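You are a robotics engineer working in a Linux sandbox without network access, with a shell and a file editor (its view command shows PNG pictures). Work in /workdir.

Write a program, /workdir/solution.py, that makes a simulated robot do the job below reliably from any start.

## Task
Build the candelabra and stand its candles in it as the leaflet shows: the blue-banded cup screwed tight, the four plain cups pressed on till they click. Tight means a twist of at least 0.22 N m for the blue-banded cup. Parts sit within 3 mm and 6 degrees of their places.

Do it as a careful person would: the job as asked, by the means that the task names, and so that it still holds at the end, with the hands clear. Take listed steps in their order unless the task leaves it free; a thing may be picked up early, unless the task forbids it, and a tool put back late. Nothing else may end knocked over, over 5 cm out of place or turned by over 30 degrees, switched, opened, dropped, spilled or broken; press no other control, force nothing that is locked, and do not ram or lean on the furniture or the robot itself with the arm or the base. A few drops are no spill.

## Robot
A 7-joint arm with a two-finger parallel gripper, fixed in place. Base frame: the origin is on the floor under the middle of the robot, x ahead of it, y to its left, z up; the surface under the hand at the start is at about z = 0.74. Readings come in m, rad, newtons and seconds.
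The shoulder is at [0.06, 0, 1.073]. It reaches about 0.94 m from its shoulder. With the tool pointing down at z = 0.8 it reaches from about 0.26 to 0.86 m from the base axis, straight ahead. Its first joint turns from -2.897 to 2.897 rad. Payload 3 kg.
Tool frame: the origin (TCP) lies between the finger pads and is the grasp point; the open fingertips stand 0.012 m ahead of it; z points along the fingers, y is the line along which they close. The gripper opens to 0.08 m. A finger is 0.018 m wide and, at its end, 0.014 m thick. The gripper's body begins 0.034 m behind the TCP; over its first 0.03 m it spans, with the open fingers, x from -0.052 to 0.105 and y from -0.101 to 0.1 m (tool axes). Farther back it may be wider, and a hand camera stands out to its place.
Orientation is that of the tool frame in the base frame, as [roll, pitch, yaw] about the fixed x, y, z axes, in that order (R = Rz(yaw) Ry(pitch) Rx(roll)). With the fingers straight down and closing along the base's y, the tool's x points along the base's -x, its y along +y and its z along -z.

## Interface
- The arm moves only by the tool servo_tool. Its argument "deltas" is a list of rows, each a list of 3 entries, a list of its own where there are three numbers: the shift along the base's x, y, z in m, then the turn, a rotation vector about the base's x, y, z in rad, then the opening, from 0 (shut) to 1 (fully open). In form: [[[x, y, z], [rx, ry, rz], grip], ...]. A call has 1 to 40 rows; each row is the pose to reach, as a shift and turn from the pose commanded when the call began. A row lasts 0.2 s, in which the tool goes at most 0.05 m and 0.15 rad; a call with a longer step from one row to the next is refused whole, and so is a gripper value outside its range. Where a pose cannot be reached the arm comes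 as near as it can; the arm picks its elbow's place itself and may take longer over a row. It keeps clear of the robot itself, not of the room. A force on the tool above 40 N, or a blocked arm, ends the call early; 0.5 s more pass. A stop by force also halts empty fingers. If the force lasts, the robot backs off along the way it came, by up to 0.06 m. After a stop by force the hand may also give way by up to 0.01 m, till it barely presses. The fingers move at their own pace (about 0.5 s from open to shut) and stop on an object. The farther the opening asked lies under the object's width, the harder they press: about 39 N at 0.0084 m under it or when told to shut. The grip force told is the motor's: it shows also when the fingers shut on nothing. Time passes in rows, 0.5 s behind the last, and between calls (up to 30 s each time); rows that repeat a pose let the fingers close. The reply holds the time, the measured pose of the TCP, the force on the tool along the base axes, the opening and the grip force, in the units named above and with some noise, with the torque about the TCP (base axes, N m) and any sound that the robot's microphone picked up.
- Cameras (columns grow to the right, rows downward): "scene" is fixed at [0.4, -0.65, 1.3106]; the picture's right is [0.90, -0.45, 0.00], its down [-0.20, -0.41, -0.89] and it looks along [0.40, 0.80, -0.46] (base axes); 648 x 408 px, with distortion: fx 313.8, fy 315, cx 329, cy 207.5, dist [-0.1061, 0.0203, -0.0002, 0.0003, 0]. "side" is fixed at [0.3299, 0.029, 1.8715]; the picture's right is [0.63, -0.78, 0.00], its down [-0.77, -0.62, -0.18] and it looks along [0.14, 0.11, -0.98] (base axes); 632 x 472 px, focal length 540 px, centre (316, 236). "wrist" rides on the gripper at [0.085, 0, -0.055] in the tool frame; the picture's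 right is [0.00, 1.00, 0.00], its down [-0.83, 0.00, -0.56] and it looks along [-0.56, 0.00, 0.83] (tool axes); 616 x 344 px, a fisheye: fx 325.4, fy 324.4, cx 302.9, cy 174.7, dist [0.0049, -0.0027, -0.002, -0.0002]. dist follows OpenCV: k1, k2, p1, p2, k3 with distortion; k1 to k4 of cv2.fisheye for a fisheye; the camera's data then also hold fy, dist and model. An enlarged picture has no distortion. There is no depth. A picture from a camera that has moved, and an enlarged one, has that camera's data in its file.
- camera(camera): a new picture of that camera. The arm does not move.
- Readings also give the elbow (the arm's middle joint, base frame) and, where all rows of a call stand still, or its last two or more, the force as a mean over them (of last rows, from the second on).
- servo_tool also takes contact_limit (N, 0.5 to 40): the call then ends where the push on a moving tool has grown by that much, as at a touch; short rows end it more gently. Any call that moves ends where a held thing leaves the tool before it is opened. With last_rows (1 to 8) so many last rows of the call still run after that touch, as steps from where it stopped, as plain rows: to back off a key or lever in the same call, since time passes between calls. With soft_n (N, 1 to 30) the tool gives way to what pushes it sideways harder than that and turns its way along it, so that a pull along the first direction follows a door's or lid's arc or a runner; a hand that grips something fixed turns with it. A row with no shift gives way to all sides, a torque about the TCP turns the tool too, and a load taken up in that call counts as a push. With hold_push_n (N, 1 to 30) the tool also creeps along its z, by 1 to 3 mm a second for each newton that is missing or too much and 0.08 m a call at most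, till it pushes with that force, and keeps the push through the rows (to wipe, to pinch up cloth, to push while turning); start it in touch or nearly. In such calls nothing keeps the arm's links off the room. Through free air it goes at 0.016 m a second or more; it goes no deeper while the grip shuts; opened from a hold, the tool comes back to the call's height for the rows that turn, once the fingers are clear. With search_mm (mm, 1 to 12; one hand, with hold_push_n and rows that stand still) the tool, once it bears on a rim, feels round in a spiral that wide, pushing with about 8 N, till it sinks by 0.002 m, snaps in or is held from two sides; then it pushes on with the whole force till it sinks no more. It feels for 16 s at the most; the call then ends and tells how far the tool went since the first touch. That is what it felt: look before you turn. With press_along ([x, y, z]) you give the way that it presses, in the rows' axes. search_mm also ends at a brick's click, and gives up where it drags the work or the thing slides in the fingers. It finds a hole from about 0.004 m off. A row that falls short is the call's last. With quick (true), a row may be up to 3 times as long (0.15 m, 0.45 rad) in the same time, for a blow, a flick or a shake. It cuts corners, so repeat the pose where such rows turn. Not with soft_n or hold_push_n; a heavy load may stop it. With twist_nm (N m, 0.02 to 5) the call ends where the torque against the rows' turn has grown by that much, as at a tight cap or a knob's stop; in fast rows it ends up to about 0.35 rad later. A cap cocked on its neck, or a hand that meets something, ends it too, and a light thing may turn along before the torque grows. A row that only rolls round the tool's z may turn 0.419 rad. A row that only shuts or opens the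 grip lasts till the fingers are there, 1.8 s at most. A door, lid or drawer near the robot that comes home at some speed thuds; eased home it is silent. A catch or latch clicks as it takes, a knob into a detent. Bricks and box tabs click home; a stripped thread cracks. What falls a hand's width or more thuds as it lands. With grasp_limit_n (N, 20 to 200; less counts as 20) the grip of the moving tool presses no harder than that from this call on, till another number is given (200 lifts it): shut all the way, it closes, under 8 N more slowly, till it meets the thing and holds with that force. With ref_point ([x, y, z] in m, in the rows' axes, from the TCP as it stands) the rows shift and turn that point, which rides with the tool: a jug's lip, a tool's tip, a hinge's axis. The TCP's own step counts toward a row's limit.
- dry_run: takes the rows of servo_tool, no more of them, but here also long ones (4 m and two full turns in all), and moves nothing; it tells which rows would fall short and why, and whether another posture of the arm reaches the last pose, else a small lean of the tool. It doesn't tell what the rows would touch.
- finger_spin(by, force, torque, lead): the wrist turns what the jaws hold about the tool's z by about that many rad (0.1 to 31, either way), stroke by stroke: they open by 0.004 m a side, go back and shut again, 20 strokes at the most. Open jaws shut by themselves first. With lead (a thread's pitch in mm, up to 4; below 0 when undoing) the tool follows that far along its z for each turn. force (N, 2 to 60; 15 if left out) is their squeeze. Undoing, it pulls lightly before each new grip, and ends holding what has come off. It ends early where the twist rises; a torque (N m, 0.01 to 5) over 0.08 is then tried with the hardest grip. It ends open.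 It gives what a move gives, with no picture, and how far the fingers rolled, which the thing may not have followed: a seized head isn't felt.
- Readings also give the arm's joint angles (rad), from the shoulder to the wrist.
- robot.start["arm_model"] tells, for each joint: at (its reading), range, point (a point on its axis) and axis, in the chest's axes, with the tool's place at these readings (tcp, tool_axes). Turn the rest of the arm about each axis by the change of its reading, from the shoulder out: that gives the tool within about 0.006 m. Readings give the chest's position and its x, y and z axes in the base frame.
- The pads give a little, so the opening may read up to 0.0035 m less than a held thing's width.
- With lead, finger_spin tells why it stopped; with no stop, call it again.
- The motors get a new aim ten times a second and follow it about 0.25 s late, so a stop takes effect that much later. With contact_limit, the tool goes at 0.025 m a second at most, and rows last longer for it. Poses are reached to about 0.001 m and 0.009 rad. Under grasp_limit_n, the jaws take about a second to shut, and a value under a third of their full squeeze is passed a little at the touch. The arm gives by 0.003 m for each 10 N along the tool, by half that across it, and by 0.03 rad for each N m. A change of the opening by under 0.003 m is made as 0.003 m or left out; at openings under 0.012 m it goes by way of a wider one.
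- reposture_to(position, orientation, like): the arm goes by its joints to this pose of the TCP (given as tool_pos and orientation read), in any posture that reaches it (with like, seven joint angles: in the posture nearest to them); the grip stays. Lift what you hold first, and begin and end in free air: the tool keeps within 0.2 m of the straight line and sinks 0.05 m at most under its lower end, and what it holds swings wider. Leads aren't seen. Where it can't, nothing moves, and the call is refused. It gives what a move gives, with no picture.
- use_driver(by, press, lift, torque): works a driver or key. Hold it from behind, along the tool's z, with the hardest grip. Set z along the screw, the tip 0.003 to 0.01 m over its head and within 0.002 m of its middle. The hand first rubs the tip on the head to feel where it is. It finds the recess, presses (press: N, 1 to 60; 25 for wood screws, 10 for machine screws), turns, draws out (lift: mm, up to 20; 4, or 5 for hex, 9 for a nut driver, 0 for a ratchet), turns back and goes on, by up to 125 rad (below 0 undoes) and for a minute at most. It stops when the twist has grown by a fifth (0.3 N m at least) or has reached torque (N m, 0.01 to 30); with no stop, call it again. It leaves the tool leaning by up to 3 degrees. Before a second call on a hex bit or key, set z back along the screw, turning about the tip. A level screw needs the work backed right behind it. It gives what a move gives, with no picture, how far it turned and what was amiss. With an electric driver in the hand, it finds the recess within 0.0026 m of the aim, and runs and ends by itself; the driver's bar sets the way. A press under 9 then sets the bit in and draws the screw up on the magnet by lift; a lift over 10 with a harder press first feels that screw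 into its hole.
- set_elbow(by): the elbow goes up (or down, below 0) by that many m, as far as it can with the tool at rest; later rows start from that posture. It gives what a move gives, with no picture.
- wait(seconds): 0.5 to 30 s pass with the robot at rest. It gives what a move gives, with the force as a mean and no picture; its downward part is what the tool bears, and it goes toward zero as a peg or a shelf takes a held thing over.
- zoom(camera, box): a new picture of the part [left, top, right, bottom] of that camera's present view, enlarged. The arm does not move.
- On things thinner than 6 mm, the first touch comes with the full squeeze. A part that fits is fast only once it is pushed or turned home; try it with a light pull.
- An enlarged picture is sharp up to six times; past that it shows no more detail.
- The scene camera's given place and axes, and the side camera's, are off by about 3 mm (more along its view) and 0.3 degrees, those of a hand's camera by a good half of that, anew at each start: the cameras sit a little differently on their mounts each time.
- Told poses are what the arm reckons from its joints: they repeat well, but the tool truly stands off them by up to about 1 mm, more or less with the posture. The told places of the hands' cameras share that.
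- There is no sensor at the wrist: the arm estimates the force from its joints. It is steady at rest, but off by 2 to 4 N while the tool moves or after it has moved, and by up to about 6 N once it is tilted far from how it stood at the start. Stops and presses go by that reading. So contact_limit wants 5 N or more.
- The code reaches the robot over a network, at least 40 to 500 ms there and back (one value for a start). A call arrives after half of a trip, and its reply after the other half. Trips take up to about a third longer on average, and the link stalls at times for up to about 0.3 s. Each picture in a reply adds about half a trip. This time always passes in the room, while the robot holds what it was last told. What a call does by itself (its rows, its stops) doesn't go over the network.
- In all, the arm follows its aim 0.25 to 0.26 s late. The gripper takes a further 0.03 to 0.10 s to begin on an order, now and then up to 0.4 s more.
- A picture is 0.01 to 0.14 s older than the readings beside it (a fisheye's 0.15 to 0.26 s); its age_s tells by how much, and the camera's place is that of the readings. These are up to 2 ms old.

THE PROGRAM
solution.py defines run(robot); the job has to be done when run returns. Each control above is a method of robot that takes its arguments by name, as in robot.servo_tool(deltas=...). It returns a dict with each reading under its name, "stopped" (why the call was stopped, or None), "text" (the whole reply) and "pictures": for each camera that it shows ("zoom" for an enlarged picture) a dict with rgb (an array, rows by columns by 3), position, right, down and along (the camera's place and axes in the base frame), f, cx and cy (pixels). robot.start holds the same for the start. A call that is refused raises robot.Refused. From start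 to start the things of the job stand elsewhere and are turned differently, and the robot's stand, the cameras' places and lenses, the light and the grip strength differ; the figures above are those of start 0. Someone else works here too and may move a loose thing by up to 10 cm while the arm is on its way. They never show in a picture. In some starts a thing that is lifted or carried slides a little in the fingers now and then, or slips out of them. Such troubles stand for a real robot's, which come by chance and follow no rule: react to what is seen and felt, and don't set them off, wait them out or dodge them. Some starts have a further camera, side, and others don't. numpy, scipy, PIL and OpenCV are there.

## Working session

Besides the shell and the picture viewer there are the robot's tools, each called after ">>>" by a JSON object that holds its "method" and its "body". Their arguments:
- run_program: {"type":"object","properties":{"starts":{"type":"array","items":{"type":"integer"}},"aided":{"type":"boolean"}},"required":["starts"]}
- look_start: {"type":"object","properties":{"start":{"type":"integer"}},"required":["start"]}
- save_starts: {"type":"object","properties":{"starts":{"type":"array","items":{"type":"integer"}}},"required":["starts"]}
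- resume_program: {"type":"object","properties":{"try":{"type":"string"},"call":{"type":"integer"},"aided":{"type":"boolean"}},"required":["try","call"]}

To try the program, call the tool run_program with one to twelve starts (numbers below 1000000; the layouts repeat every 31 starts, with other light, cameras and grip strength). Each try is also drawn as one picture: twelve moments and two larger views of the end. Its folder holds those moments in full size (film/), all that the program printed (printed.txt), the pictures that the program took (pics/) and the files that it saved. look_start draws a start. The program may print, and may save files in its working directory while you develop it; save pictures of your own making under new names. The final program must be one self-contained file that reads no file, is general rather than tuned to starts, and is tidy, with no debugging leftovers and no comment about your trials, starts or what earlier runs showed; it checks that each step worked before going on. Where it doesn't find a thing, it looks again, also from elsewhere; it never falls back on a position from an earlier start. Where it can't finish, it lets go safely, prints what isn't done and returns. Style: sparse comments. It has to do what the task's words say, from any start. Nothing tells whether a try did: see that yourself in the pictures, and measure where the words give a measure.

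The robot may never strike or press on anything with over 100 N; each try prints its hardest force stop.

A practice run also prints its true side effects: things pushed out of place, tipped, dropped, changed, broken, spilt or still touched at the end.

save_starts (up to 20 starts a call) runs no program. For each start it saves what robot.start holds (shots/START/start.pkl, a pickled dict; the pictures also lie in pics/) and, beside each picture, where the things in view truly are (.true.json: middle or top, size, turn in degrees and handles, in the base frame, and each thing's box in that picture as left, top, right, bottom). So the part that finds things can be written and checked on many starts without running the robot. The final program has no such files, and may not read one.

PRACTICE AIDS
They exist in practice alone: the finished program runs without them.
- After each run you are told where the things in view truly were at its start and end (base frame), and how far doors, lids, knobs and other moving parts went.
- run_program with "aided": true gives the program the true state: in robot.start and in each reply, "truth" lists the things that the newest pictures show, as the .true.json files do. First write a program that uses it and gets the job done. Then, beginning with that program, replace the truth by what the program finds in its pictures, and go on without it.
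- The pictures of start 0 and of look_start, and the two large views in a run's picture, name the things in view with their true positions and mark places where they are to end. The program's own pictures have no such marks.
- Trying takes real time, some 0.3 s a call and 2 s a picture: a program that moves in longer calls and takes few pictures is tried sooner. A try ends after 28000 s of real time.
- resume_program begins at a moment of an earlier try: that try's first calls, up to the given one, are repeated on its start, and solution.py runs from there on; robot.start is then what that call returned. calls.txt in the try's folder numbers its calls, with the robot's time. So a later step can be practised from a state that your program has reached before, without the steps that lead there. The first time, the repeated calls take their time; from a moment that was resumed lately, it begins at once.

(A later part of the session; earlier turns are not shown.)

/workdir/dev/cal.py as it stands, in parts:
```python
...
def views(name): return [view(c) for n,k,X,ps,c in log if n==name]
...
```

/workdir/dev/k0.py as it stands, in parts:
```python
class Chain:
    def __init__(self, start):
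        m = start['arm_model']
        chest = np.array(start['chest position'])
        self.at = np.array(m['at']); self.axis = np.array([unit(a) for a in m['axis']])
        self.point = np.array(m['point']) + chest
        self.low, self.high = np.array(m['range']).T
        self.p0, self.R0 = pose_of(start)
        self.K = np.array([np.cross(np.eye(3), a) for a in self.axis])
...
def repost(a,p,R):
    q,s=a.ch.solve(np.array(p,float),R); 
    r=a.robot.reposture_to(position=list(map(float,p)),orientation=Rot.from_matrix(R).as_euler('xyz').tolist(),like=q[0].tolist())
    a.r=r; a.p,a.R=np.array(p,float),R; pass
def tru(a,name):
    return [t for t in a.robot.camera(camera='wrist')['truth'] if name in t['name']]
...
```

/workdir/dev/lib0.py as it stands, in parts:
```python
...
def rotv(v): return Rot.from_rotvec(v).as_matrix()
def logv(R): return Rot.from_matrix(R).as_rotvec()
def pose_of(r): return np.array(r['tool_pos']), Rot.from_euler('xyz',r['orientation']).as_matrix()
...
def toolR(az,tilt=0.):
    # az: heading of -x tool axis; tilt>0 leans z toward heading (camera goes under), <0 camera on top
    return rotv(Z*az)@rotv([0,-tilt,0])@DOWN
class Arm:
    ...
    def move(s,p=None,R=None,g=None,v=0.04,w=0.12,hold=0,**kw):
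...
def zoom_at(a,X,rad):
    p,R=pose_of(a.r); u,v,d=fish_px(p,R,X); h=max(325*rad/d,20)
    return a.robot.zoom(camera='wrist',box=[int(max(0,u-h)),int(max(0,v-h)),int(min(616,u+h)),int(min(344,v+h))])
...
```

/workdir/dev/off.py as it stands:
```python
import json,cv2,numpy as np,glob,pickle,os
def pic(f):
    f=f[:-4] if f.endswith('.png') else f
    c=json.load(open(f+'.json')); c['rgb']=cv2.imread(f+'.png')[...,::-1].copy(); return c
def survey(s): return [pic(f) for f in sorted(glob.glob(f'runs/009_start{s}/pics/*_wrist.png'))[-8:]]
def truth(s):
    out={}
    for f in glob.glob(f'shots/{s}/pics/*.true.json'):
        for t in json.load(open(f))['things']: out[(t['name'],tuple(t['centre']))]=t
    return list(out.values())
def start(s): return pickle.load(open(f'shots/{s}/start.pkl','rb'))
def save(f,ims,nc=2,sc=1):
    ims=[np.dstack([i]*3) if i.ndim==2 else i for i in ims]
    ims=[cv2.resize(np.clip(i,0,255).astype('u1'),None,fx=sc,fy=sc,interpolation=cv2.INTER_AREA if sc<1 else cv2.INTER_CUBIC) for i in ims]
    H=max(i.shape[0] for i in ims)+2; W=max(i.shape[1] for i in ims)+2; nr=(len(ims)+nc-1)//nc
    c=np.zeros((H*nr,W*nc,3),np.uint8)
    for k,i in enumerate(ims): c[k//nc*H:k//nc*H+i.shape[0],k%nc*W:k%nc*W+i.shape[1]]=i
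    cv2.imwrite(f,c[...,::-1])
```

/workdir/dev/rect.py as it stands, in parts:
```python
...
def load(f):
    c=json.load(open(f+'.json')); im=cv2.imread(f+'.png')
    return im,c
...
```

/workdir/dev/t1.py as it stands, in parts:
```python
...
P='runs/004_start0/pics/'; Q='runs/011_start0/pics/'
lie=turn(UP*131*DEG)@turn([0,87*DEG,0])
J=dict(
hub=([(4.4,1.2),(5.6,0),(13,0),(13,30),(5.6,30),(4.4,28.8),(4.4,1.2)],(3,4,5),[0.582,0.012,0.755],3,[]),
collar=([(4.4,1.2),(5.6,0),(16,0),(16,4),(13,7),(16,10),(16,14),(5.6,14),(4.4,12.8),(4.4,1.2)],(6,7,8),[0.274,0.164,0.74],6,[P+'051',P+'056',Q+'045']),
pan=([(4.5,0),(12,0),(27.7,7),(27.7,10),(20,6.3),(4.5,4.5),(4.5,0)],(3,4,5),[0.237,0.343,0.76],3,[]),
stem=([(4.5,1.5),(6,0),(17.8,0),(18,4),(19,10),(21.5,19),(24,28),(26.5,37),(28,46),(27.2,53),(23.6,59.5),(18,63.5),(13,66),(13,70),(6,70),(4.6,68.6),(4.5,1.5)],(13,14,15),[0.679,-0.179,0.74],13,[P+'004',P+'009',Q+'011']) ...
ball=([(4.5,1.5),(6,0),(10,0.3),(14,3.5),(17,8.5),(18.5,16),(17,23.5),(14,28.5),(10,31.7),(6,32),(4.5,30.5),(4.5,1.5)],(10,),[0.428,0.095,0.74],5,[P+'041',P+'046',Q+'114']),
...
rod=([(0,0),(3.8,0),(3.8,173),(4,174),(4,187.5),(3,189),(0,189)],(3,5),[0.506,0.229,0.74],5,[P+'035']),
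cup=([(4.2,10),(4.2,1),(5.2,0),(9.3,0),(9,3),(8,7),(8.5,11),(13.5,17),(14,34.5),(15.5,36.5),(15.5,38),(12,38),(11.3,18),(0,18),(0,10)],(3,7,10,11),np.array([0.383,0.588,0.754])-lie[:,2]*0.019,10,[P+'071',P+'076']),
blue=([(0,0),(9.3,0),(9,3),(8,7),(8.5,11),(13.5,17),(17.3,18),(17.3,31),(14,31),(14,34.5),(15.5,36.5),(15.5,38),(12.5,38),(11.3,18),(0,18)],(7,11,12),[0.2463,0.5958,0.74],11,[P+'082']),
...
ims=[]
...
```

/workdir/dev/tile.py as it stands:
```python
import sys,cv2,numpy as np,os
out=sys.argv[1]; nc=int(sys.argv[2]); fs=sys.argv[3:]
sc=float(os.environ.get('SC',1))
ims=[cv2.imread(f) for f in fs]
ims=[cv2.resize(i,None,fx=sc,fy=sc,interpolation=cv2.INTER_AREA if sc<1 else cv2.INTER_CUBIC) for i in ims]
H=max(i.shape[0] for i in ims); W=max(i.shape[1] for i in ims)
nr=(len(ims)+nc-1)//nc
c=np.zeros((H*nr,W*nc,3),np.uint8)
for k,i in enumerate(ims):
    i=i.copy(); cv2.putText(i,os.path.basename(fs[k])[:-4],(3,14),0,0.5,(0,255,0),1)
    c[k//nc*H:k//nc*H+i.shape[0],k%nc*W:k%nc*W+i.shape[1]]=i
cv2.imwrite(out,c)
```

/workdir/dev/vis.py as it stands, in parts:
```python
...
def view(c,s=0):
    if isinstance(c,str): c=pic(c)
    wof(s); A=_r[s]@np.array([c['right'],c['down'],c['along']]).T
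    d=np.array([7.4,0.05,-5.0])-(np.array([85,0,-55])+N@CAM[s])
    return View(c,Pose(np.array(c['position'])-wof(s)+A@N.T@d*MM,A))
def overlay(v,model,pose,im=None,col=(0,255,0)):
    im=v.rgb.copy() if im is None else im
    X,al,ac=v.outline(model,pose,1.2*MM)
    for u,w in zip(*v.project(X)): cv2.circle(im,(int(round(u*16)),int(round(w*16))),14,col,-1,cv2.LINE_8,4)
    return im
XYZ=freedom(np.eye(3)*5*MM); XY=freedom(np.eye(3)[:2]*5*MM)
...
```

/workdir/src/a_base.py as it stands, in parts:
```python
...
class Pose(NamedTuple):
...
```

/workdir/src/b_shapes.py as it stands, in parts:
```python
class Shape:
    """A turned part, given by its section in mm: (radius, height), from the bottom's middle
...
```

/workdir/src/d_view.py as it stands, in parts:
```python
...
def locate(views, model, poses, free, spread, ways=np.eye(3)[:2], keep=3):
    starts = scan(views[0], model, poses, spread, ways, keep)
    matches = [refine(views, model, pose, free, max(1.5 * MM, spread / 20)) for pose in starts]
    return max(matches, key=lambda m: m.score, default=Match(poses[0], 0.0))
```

View /workdir/dev/t.png

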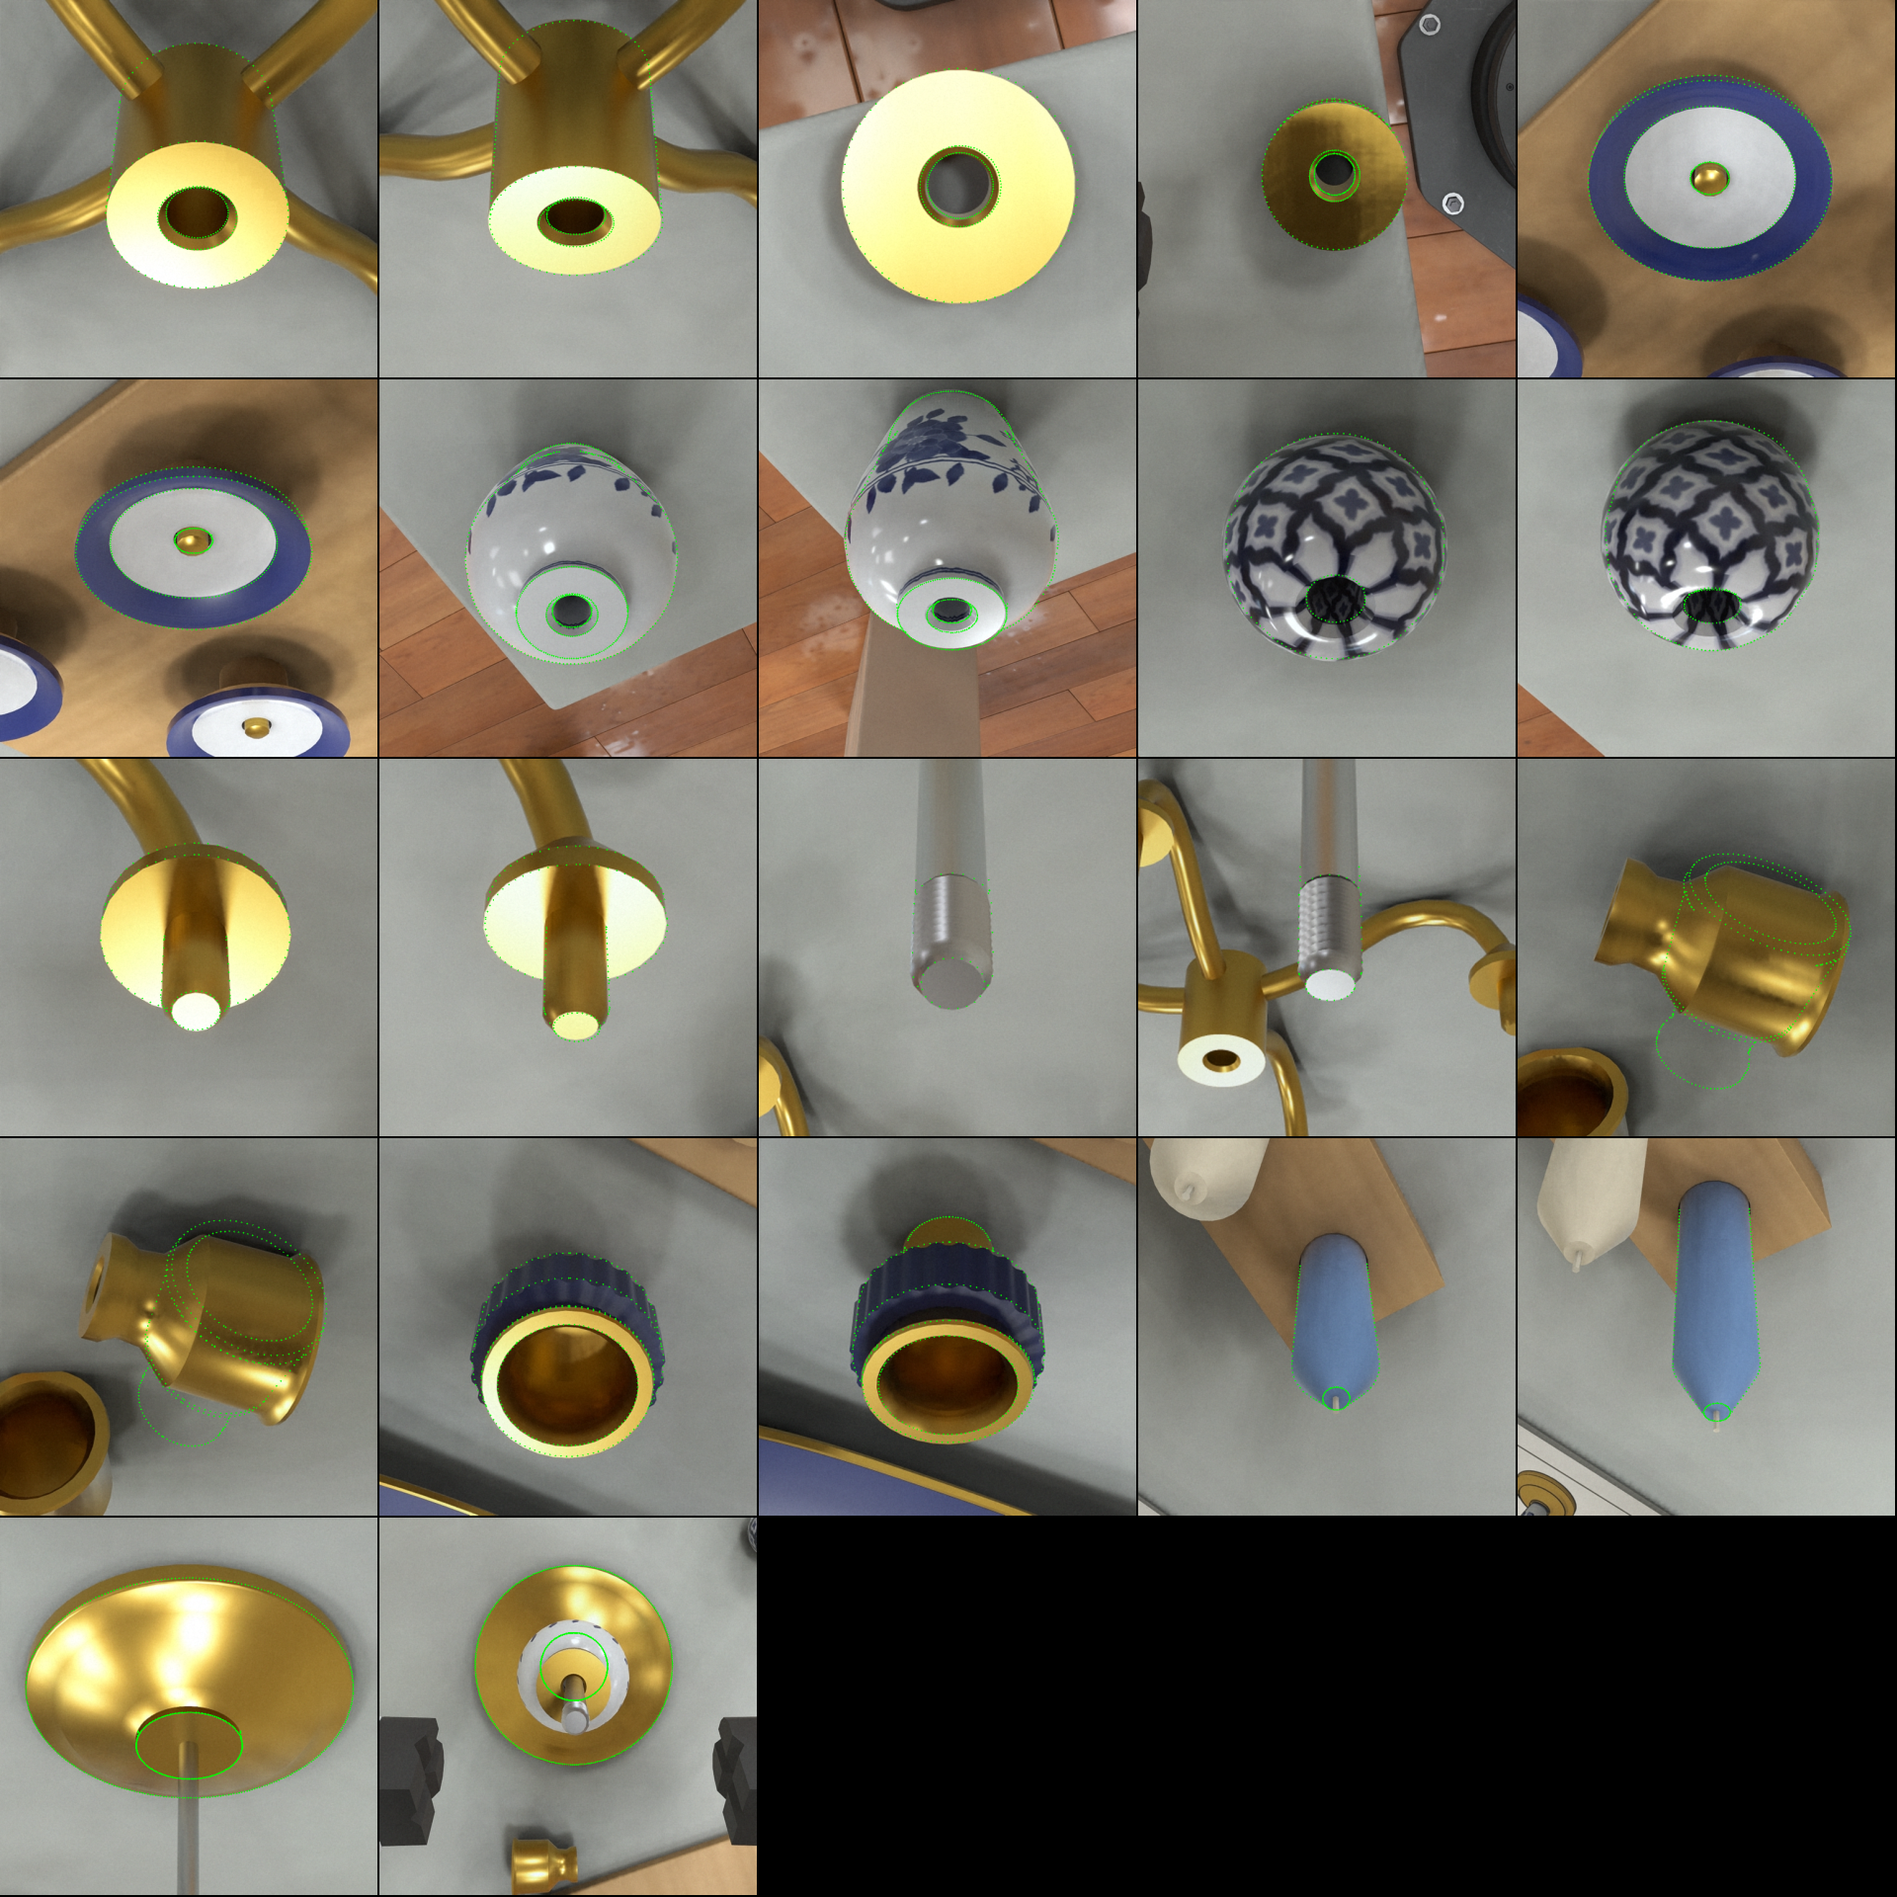

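```bash
cd /workdir; sed -i 's/UP\*131\*DEG)@turn(\[0,87\*DEG,0\])/UP*41*DEG)@turn([0,87*DEG,0])/; s/(12,38),(11.3,18)/(12.3,38),(11.3,18)/' dev/t1.py; cat >> dev/t1.py <<'E'
m=Shape(J['collar'][0],(6,7,8))
for v in [view(f+'_zoom') for f in J['collar'][4]]+views('collar')[:2]:
    r=locate([v],m,[Pose(np.array([.274,.164,.74]))],XYZ,4*MM); print(r.pose.p/MM,r.score,v.eye/MM,end=' | '); ims.append(overlay(v,m,r.pose))
    r=locate([v],m,[Pose(np.array([.274,.164,.74]))],XY,4*MM); print(r.pose.p/MM,r.score)
ims+=[overlay(v,sh,ps) for v in vs[:3]]
save('dev/t.png',ims,5,.62)
E
python dev/t1.py cup
```

```text
cup [0.37 0.58 0.75] [0.75 0.66 0.04]
pos [368.21 575.45 752.68] lean 87.5 rms 0.188 (4.20,10.00)? (1.37,1.08) (9.53,0.00) (9.44,0.00) (9.29,3.05) (7.86,6.00) (8.41,11.04) (13.71,16.93) (14.11,35.08) (15.70,36.95) (15.21,38.00) (12.81,38.03)? (11.30,18.00)? (0.00,18.00)? (0.00,10.00)?
[273.   162.28 739.76] 0.97394764 [ 276.71    1.59 1050.73] | [273.   162.16 740.  ] 0.9739836
[274.1  163.8  740.13] 1.0 [267.15 158.77 946.5 ] | [274.11 163.81 740.  ] 1.0
[274.08 163.92 739.45] 0.98107255 [292.27 141.26 913.36] | [274.12 163.86 740.  ] 0.97791797
[273.7  163.95 739.38] 0.97856414 [224.3  226.93 999.71] | [273.59 164.09 740.  ] 0.97541577
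[273.74 163.98 739.28] 0.9781557 [224.3  226.93 999.61] | [273.61 164.15 740.  ] 0.974985
```

View /workdir/dev/t.png

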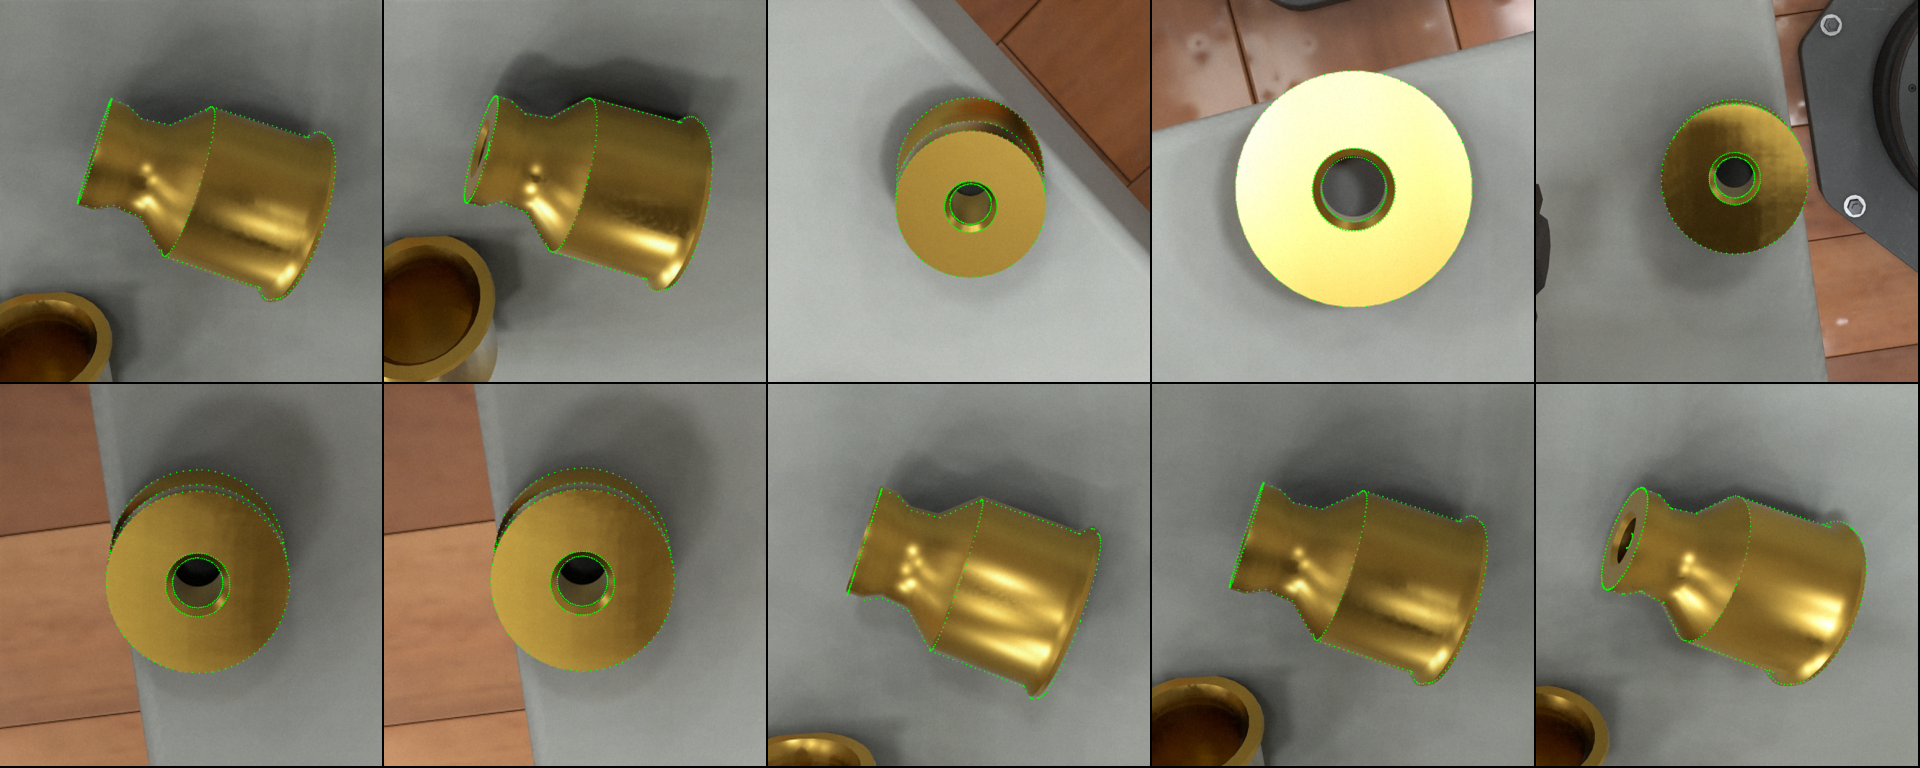

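```bash
cd /workdir; cat > src/c_parts.py <<'E'


CUP_FOOT = [(0, 10), (4.2, 10), (4.2, 1), (5.2, 0), (9.4, 0), (9.3, 3), (7.9, 6), (8.4, 11), (13.7, 17)]
CUP_MOUTH = [(14.1, 35), (15.5, 36.7), (15.5, 38), (12.5, 38), (11.3, 35), (11.3, 18), (0, 18)]

FOOT = Shape([(0, 0), (62.8, 0), (62.8, 4.5), (40, 11), (20, 20.5), (20, 26), (0, 26)], rings=(2,))
ROD = Shape([(0, 0), (3.8, 0), (3.8, 175), (4, 175.3), (4, 186.6), (3, 189), (0, 189)], rings=(5,), seen=(175.2, 190))
STEM = Shape([(4.6, 1.5), (6, 0), (17.8, 0), (17.8, 3), (18.8, 10.5), (21.5, 19.5), (26.1, 37.3), (28, 47),
              (26.5, 54), (23.6, 59.2), (18.9, 63.3), (13, 66.3), (13, 70), (6, 70), (4.6, 68.5), (4.6, 1.5)],
             rings=(2, 12, 13, 14))
COLLAR = Shape([(4.4, 1.2), (5.6, 0), (16, 0), (16, 4), (13, 7), (16, 10), (16, 14), (5.6, 14), (4.4, 12.8),
                (4.4, 1.2)], rings=(6, 7, 8))
HUB = Shape([(4.4, 1.2), (5.6, 0), (13, 0), (13, 30), (5.6, 30), (4.4, 28.8), (4.4, 1.2)], rings=(3, 4, 5))
SEAT = Shape([(0, 14), (4, 14), (11.8, 17), (12, 20), (4, 20), (4, 32.5), (2.8, 35), (0, 35)],
             rings=(3, 6), seen=(16, 36))
BALL = Shape([(4.6, 1.6), (6.2, 0), (10, 0.6), (14, 3.7), (17.2, 9), (18.4, 16), (17.2, 23), (14, 28.3),
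              (10, 31.4), (6.2, 32), (4.6, 30.3), (4.6, 1.6)], rings=(10,))
PAN = Shape([(4.6, 0), (12, 0), (27.5, 7), (27.7, 10), (20, 6.3), (4.6, 4.5), (4.6, 0)], rings=(3, 4))
CUP = Shape(CUP_FOOT + CUP_MOUTH, rings=(4, 8, 11, 12))
BLUE_CUP = Shape(CUP_FOOT + [(17.7, 18.8), (17.9, 31), (14, 31)] + CUP_MOUTH, rings=(4, 14, 15))
CANDLE = Shape([(0, 0), (10.5, 0), (10.5, 85.7), (3, 100), (0, 100)], seen=(22, 101))
E
tail -2 runs/011_start0/calls.txt | cut -c1-150
cat > dev/exp.py <<'E'
T=0.74
PAD=0.003
def C(t): return np.array(t['centre'])
def go(a,p,R,h=1.1):
    a.move([a.p[0],a.p[1],h],v=0.03); repost(a,[p[0],p[1],h],R); a.move(p,R,v=0.03,hold=2)
def say(a,tag):
    r=a.r; tx=[l for l in r['text'].split('\n') if not l.startswith(('time','tool_pos','orientation','contact_force','torque','width','grip_force','joint','elbow','chest'))]
    print(tag,'t',r['time'],r['tool_pos'],'F',r['contact_force'],'T',r['torque'],'w',r['width'],r['grip_force'],tx)
def at(x,h,R): return np.array([x[0],x[1],T+h])-R[:,2]*PAD
def pick(a,x,h,R,g):
    go(a,at(x,h+0.05,R),R); a.move(g=g,hold=1); zoom_at(a,at(x,h,R),0.04); a.move(at(x,h,R),v=0.012,hold=2); a.move(g=0,hold=1); say(a,'grip'); a.move(at(x,h+0.03,R),v=0.006,hold=1); zoom_at(a,a.p,0.04)
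def run(robot):
    a=Arm(robot)
    robot.start['arm_model']=pickle.load(open('/workdir/shots/0/start.pkl','rb'))['arm_model'] if 'arm_model' not in robot.start else robot.start['arm_model']
    print(robot.start['arm_model']['at'],robot.start['joint angles'])
    a.ch=Chain(robot.start)
    rod=np.array([0.5057,0.2289]); R=toolR(np.radians(27))
    pick(a,[0.298,0.281],0.0285,toolR(np.radians(-45)),0.9)
    go(a,at(rod,0.189+0.0085+0.008,R),R); zoom_at(a,a.p,0.04); a.move(at(rod,0.178,R),v=0.003,hold=2,contact_limit=6); say(a,'pan'); a.move(g=0.9,hold=1); a.move(a.p+Z*0.04,hold=1); zoom_at(a,at(rod,0.18,R),0.04)
    print([t['centre'] for t in tru(a,'pan')])
    pick(a,[0.2428,0.5987],0.025,toolR(np.radians(45)),0.65)
    go(a,at(rod,0.189+0.025+0.008,R),R); zoom_at(a,a.p,0.04); a.move(at(rod,0.176+0.025,R),v=0.002,hold=2,contact_limit=6); say(a,'cup')
    for k in range(4):
        a.r=robot.finger_spin(by=25,force=20,torque=0.3,lead=1.25); say(a,'spin'); a.p,a.R=pose_of(a.r); zoom_at(a,a.p,0.04)
        print([(t['name'][:8],t['centre'],t['yaw']) for t in tru(a,'') if abs(t['centre'][0]-.506)<.01])
        if 'tight' in a.r['text'] or 'twist' in a.r['text']: break
E
cat dev/lib0.py dev/k0.py dev/exp.py > solution.py
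```

```text
115 144.6 s camera
116 144.8 s zoom
```

>>> {"method": "resume_program", "body": {"try": "runs/011_start0", "call": 115, "aided": true}}

```text
start 0: the program crashed; ended at 146 s after 2 calls; force stops 0; side effects: none; picture: runs/013_start0/film.png
truly, at the start (base frame, m): candelabra foot middle [0.506, 0.229, 0.834], turned 52.0 degrees; china stem middle [0.679, -0.179, 0.775], turned -27.0 degrees; brass collar middle [0.274, 0.164, 0.747], turned -10.0 degrees; four-armed branch middle [0.582, 0.012, 0.765], turned -48.0 degrees; china ball middle [0.428, 0.095, 0.756], turned 6.0 degrees; drip pan middle [0.175, 0.404, 0.765], turned -45.0 degrees; blue taper candle middle [0.793, 0.054, 0.796], turned -48.0 degrees; drip pan middle [0.237, 0.343, 0.765], turned -45.0 degrees; blue taper candle middle [0.828, 0.014, 0.796], turned -48.0 degrees; drip pan middle [0.298, 0.281, 0.765], turned -45.0 degrees; blue taper candle middle [0.863, -0.025, 0.796], turned -48.0 degrees; drip pan middle [0.261, 0.429, 0.765], turned -45.0 degrees; blue taper candle middle [0.722, 0.133, 0.796], turned -48.0 degrees; drip pan middle [0.323, 0.367, 0.765], turned -45.0 degrees; cream taper candle middle [0.757, 0.093, 0.796], turned -48.0 degrees; plain brass cup middle [0.383, 0.588, 0.754], turned 131.0 degrees
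truly, at the end (base frame, m): candelabra foot middle [0.506, 0.229, 0.834], turned 52.0 degrees; china stem middle [0.506, 0.229, 0.803], turned -74.0 degrees; brass collar middle [0.506, 0.229, 0.845], turned -20.0 degrees; four-armed branch middle [0.506, 0.229, 0.861], turned -18.0 degrees; china ball middle [0.507, 0.229, 0.898], turned 17.0 degrees; drip pan middle [0.175, 0.404, 0.765], turned -45.0 degrees; blue taper candle middle [0.793, 0.054, 0.796], turned -48.0 degrees; drip pan middle [0.237, 0.343, 0.765], turned -45.0 degrees; blue taper candle middle [0.828, 0.014, 0.796], turned -48.0 degrees; drip pan middle [0.298, 0.281, 0.765], turned -45.0 degrees; blue taper candle middle [0.863, -0.025, 0.796], turned -48.0 degrees; drip pan middle [0.261, 0.429, 0.765], turned -45.0 degrees; blue taper candle middle [0.722, 0.133, 0.796], turned -48.0 degrees; drip pan middle [0.323, 0.367, 0.765], turned -45.0 degrees; cream taper candle middle [0.757, 0.093, 0.796], turned -48.0 degrees; plain brass cup middle [0.383, 0.588, 0.754], turned 131.0 degrees
[-0.13299, -0.32114, -0.02094, 2.51327, -0.0075, 0.95033, -0.14678] [0.422, -0.019, 0.051, 2.346, 0.003, 0.813, 0.002]
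Traceback (most recent call last):
  File "solution.py", line 120, in run
    pick(a,[0.298,0.281],0.0285,toolR(np.radians(-45)),0.9)
    ~~~~^^^^^^^^^^^^^^^^^^^^^^^^^^^^^^^^^^^^^^^^^^^^^^^^^^^
  File "solution.py", line 113, in pick
    go(a,at(x,h+0.05,R),R); a.move(g=g,hold=1); zoom_at(a,at(x,h,R),0.04); a.move(at(x,h,R),v=0.012,hold=2); a.move(g=0,hold=1); say(a,'grip'); a.move(at(x,h+0.03,R),v=0.006,hold=1); zoom_at(a,a.p,0.04)
    ~~^^^^^^^^^^^^^^^^^^^^
  File "solution.py", line 107, in go
    a.move([a.p[0],a.p[1],h],v=0.03); repost(a,[p[0],p[1],h],R); a.move(p,R,v=0.03,hold=2)
                                      ~~~~~~^^^^^^^^^^^^^^^^^^^
  File "solution.py", line 94, in repost
    r=a.robot.reposture_to(position=list(map(float,p)),orientation=Rot.from_matrix(R).as_euler('xyz').tolist(),like=q[0].tolist())
Refused: it found no way there; nothing moved
```

```bash
cd /workdir; d=$(ls -d runs/013*); cat $d/printed.txt | cut -c1-420; SC=0.5 python dev/tile.py dev/t.png 5 $(ls $d/pics/*zoom.png | tail -12)
```

```text
[-0.13299, -0.32114, -0.02094, 2.51327, -0.0075, 0.95033, -0.14678] [0.422, -0.019, 0.051, 2.346, 0.003, 0.813, 0.002]
Traceback (most recent call last):
  File "solution.py", line 120, in run
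    pick(a,[0.298,0.281],0.0285,toolR(np.radians(-45)),0.9)
    ~~~~^^^^^^^^^^^^^^^^^^^^^^^^^^^^^^^^^^^^^^^^^^^^^^^^^^^
  File "solution.py", line 113, in pick
    go(a,at(x,h+0.05,R),R); a.move(g=g,hold=1); zoom_at(a,at(x,h,R),0.04); a.move(at(x,h,R),v=0.012,hold=2); a.move(g=0,hold=1); say(a,'grip'); a.move(at(x,h+0.03,R),v=0.006,hold=1); zoom_at(a,a.p,0.04)
    ~~^^^^^^^^^^^^^^^^^^^^
  File "solution.py", line 107, in go
    a.move([a.p[0],a.p[1],h],v=0.03); repost(a,[p[0],p[1],h],R); a.move(p,R,v=0.03,hold=2)
                                      ~~~~~~^^^^^^^^^^^^^^^^^^^
  File "solution.py", line 94, in repost
    r=a.robot.reposture_to(position=list(map(float,p)),orientation=Rot.from_matrix(R).as_euler('xyz').tolist(),like=q[0].tolist())
Refused: it found no way there; nothing movedls: cannot access 'runs/013_start0/pics/*zoom.png': No such file or directory
Traceback (most recent call last):
  File "/workdir/dev/tile.py", line 6, in <module>
    H=max(i.shape[0] for i in ims); W=max(i.shape[1] for i in ims)
ValueError: max() iterable argument is empty
```

View /workdir/dev/t.png

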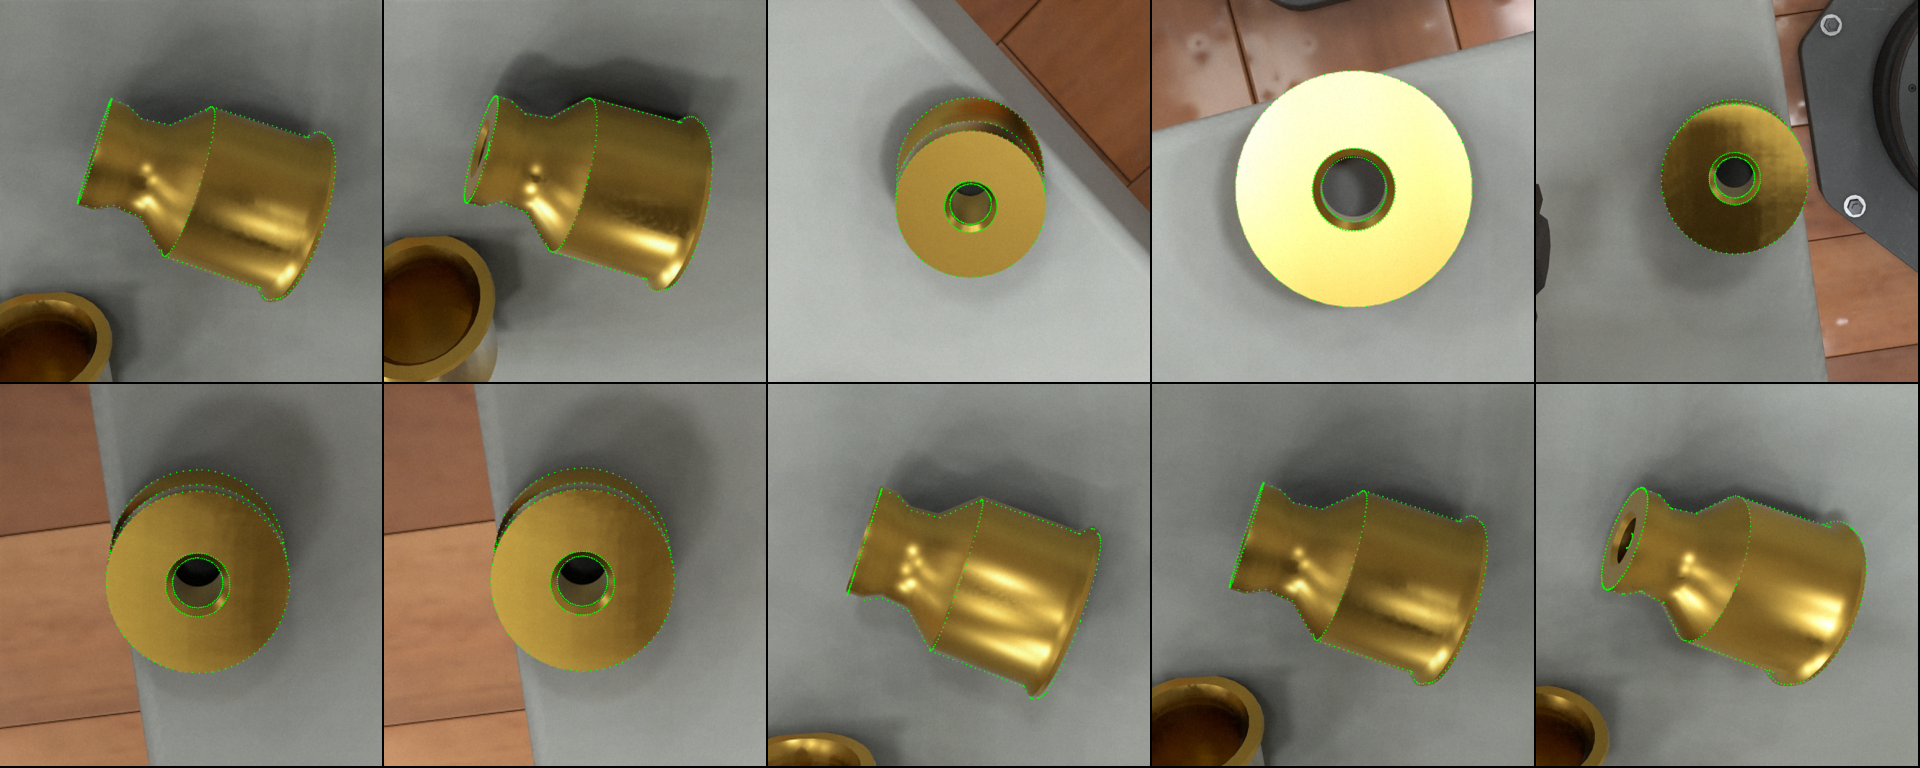

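```bash
cd /workdir; python -c "
import pickle,numpy as np
s=pickle.load(open('shots/0/start.pkl','rb')); print(s['arm_model']); print(s['tool_pos'],s['orientation'],s['chest position'])"
sed -i "s/self.p0, self.R0 = pose_of(start)/self.p0, self.R0 = np.array(m['tcp'])+chest, np.array(m['tool_axes']).T/" dev/k0.py; sed -i "/arm_model/d" dev/exp.py; cat dev/lib0.py dev/k0.py dev/exp.py > solution.py
```

```text
{'at': [-0.13299, -0.32114, -0.02094, 2.51327, -0.0075, 0.95033, -0.14678], 'range': [[-2.86234, 2.86234], [-1.72788, 1.72788], [-2.86234, 2.86234], [0.10472, 3.03687], [-2.86234, 2.86234], [-0.57596, 3.12414], [-3.64774, 2.07694]], 'point': [[0.06, 0.0, 0.0], [0.06, 0.0, 0.0], [-0.0389, 0.0132, 0.2998], [0.0385, 0.0011, 0.3259], [0.3947, -0.0527, 0.1694], [0.3947, -0.0527, 0.1694], [0.4816, -0.0656, 0.0623]], 'axis': [[0.0, 0.0, 1.0], [0.1326, 0.9912, 0.0], [-0.3129, 0.0419, 0.9489], [0.1522, 0.9883, 0.0066], [0.8042, -0.12, -0.5822], [0.148, 0.989, 0.0005], [-0.0009, 0.0007, -1.0]], 'slides': [False, False, False, False, False, False, False], 'tcp': [0.4815, -0.0656, -0.0377], 'tool_axes': [[-1.0, 0.0017, 0.0009], [0.0017, 1.0, 0.0007], [-0.0009, 0.0007, -1.0]]}
[0.4815, -0.0654, 1.0353] [-3.141, -0.002, 3.14] [0.0002, -0.0001, 1.073]
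```

>>> {"method": "resume_program", "body": {"try": "runs/011_start0", "call": 115, "aided": true}}

```text
start 0: the program ran to its end; ended at 311 s after 38 calls; force stops 0; side effects: none; picture: runs/014_start0/film.png
truly, at the start (base frame, m): candelabra foot middle [0.506, 0.229, 0.834], turned 52.0 degrees; china stem middle [0.679, -0.179, 0.775], turned -27.0 degrees; brass collar middle [0.274, 0.164, 0.747], turned -10.0 degrees; four-armed branch middle [0.582, 0.012, 0.765], turned -48.0 degrees; china ball middle [0.428, 0.095, 0.756], turned 6.0 degrees; drip pan middle [0.175, 0.404, 0.765], turned -45.0 degrees; blue taper candle middle [0.793, 0.054, 0.796], turned -48.0 degrees; drip pan middle [0.237, 0.343, 0.765], turned -45.0 degrees; blue taper candle middle [0.828, 0.014, 0.796], turned -48.0 degrees; drip pan middle [0.298, 0.281, 0.765], turned -45.0 degrees; blue taper candle middle [0.863, -0.025, 0.796], turned -48.0 degrees; drip pan middle [0.261, 0.429, 0.765], turned -45.0 degrees; blue taper candle middle [0.722, 0.133, 0.796], turned -48.0 degrees; drip pan middle [0.323, 0.367, 0.765], turned -45.0 degrees; cream taper candle middle [0.757, 0.093, 0.796], turned -48.0 degrees; plain brass cup middle [0.383, 0.588, 0.754], turned 131.0 degrees
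truly, at the end (base frame, m): candelabra foot middle [0.505, 0.229, 0.834], turned 52.0 degrees; china stem middle [0.506, 0.229, 0.803], turned -74.0 degrees; brass collar middle [0.506, 0.229, 0.845], turned -19.0 degrees; four-armed branch middle [0.506, 0.229, 0.861], turned -18.0 degrees; china ball middle [0.506, 0.229, 0.898], turned 17.0 degrees; drip pan middle [0.175, 0.404, 0.765], turned -45.0 degrees; blue taper candle middle [0.793, 0.054, 0.796], turned -48.0 degrees; drip pan middle [0.237, 0.343, 0.765], turned -45.0 degrees; blue taper candle middle [0.828, 0.014, 0.796], turned -48.0 degrees; drip pan middle [0.506, 0.229, 0.919], turned 28.0 degrees; blue taper candle middle [0.863, -0.025, 0.796], turned -48.0 degrees; drip pan middle [0.261, 0.429, 0.765], turned -45.0 degrees; blue taper candle middle [0.722, 0.133, 0.796], turned -48.0 degrees; drip pan middle [0.323, 0.367, 0.765], turned -45.0 degrees; cream taper candle middle [0.757, 0.093, 0.796], turned -48.0 degrees; plain brass cup middle [0.383, 0.588, 0.754], turned 131.0 degrees
grip t 157.9 [0.298, 0.2808, 0.7712] F [-0.1, 0.3, -1.3] T [0.03, 0.01, -0.1] w 0.0518 38.9 ['mean force: [-0.17, 0.31, -1.32]']
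STOP stopped in row 10: the force on the tool changed by as much as was asked; the commanded pose now lies on the row's line, as far along as the tool got
pan t 171.2 [0.5055, 0.229, 0.9256] F [0.7, 0.8, -0.4] T [-0.1, 0.28, 0.01] w 0.0518 38.9 ["stopped in row 10: the force on the tool changed by as much as was asked; the commanded pose now lies on the row's line, as far along as the tool got"]
[[0.175, 0.404, 0.765], [0.237, 0.343, 0.765], [0.506, 0.229, 0.919], [0.261, 0.429, 0.765], [0.323, 0.367, 0.765]]
grip t 187.3 [0.2425, 0.5989, 0.768] F [0.4, 0.1, -1.7] T [-0.07, 0.08, 0.05] w 0.0338 39.0 ['mean force: [0.46, 0.11, -1.68]']
STOP stopped in row 7: the force on the tool changed by as much as was asked; the commanded pose now lies on the row's line, as far along as the tool got
cup t 199.0 [0.5059, 0.229, 0.9575] F [0.6, -1.3, -0.9] T [0.22, 0.21, -0.01] w 0.0338 38.8 ["stopped in row 7: the force on the tool changed by as much as was asked; the commanded pose now lies on the row's line, as far along as the tool got"]
spin t 262.8 [0.5052, 0.2289, 0.9533] F [-0.2, -1.0, -2.1] T [0.17, 0.12, -0.11] w 0.0521 0.1 ['mean force: [-0.18, -1.04, -2.13]', 'fingers rolled: 17.279', 'strokes: 7']
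[('candelab', [0.506, 0.229, 0.834], 52.0), ('china st', [0.506, 0.229, 0.803], -74.0), ('brass co', [0.506, 0.229, 0.845], -20.0), ('four-arm', [0.506, 0.229, 0.861], -18.0), ('china ba', [0.507, 0.229, 0.898], 17.0), ('drip pan', [0.506, 0.229, 0.919], 27.0)]
spin t 310.5 [0.5053, 0.2283, 0.9516] F [0.6, -0.2, -1.6] T [-0.03, 0.15, -0.02] w 0.0524 0.0 ['mean force: [0.53, -0.19, -1.63]', 'fingers rolled: 8.133', 'strokes: 5', 'stopped: the twist at the wrist rose to the torque asked for']
[('candelab', [0.505, 0.229, 0.834], 52.0), ('china st', [0.506, 0.229, 0.803], -74.0), ('brass co', [0.506, 0.229, 0.845], -19.0), ('four-arm', [0.506, 0.229, 0.861], -18.0), ('china ba', [0.506, 0.229, 0.898], 17.0), ('drip pan', [0.506, 0.229, 0.919], 28.0)]
```

```bash
cd /workdir; d=$(ls -d runs/014*); cat $d/printed.txt | cut -c1-420 | head -5; SC=0.5 python dev/tile.py dev/t.png 5 $(ls $d/pics/*zoom.png | tail -12)
```

```text
grip t 157.9 [0.298, 0.2808, 0.7712] F [-0.1, 0.3, -1.3] T [0.03, 0.01, -0.1] w 0.0518 38.9 ['mean force: [-0.17, 0.31, -1.32]']
STOP stopped in row 10: the force on the tool changed by as much as was asked; the commanded pose now lies on the row's line, as far along as the tool got
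pan t 171.2 [0.5055, 0.229, 0.9256] F [0.7, 0.8, -0.4] T [-0.1, 0.28, 0.01] w 0.0518 38.9 ["stopped in row 10: the force on the tool changed by as much as was asked; the commanded pose now lies on the row's line, as far along as the tool got"]
[[0.175, 0.404, 0.765], [0.237, 0.343, 0.765], [0.506, 0.229, 0.919], [0.261, 0.429, 0.765], [0.323, 0.367, 0.765]]
grip t 187.3 [0.2425, 0.5989, 0.768] F [0.4, 0.1, -1.7] T [-0.07, 0.08, 0.05] w 0.0338 39.0 ['mean force: [0.46, 0.11, -1.68]']
```

View /workdir/dev/t.png

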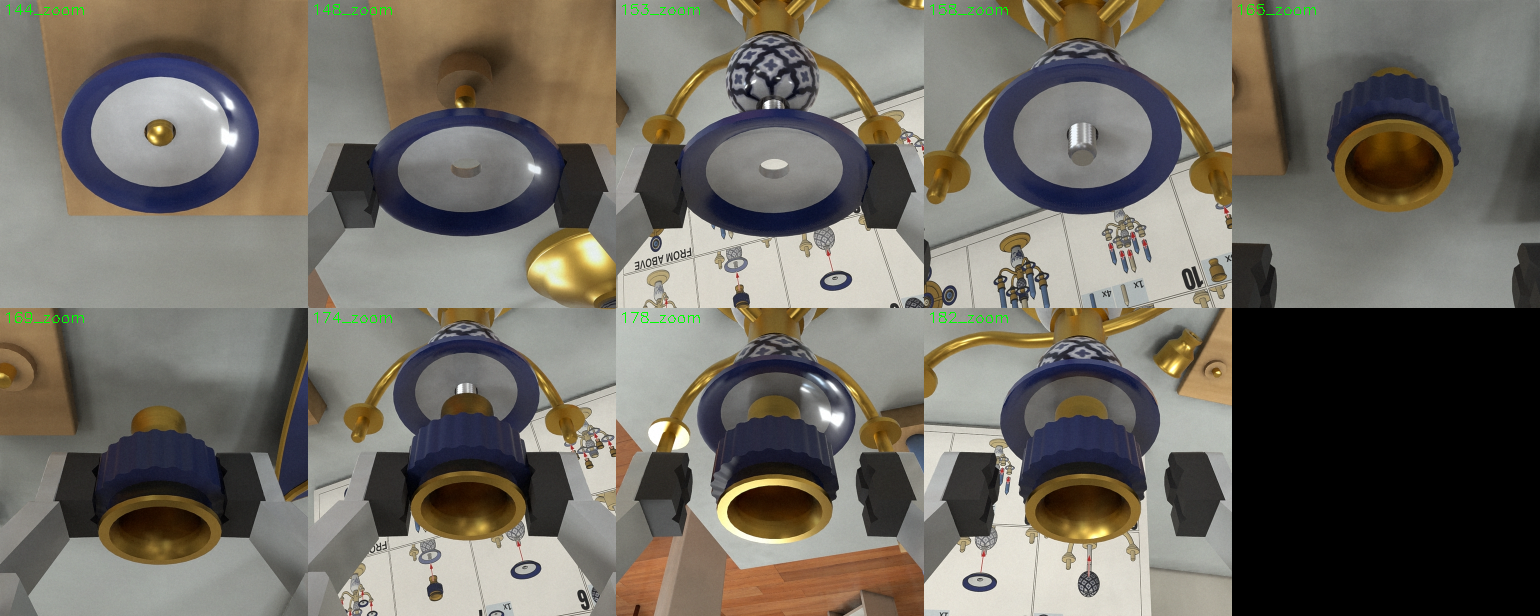

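```bash
cd /workdir
cat > dev/t1.py <<'E'
exec(open('dev/vis.py').read())
for n,m,z in (('158',PAN,.914),('174',BLUE_CUP,.937),('178',BLUE_CUP,.922),('182',BLUE_CUP,.92)):
    v=view(f'runs/014_start0/pics/{n}_zoom'); r=locate([v],m,[Pose(np.array([.5057,.2289,z+d])) for d in (-.003,0,.003)],XYZ,4*MM); print(n,r.pose.p/MM,r.score)
E
python dev/t1.py; tail -2 runs/014_start0/calls.txt
python - <<'E'
s=open('dev/exp.py').read(); s=s[:s.index('def run')]
open('dev/h.py','w').write(s)
open('dev/exp.py','w').write('''
def run(robot):
    a=Arm(robot); a.g=0.65; a.ch=Chain(robot.start)
    a.move(at([0.5055,0.2288],0.205,a.R),hold=2); a.move(g=0,hold=2); R0=a.R; say(a,'grip')
    out=[]
    for k in list(range(1,13))+[14,16,18,20,24,28,32]:
        a.move(R=rotv(-Z*0.02*k)@R0,hold=1); p,R=pose_of(a.r); out.append('%.2f:%.3f:%.2f'%(0.02*k,-logv(R@R0.T)[2],a.r['torque'][2]))
        if 'heard' in a.r['text'] or 'sound' in a.r['text']: say(a,'!')
        if k%4==0: out.append(str([t['yaw'] for t in tru(a,'') if abs(t['centre'][0]-.506)<.01][::3]))
        if abs(a.r['torque'][2])>0.9: break
    print(' '.join(out)); a.move(g=.65,hold=2); say(a,'open')
''')
E
cat dev/lib0.py dev/k0.py dev/h.py dev/exp.py > solution.py
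```

```text
158 [505.92 229.   913.6 ] 0.97402596
174 [505.2  228.81 930.64] 0.8519755
178 [505.15 229.06 919.78] 0.88709676
182 [505.06 228.71 917.81] 0.88977957
152 310.7 s zoom
153 311.0 s camera
```

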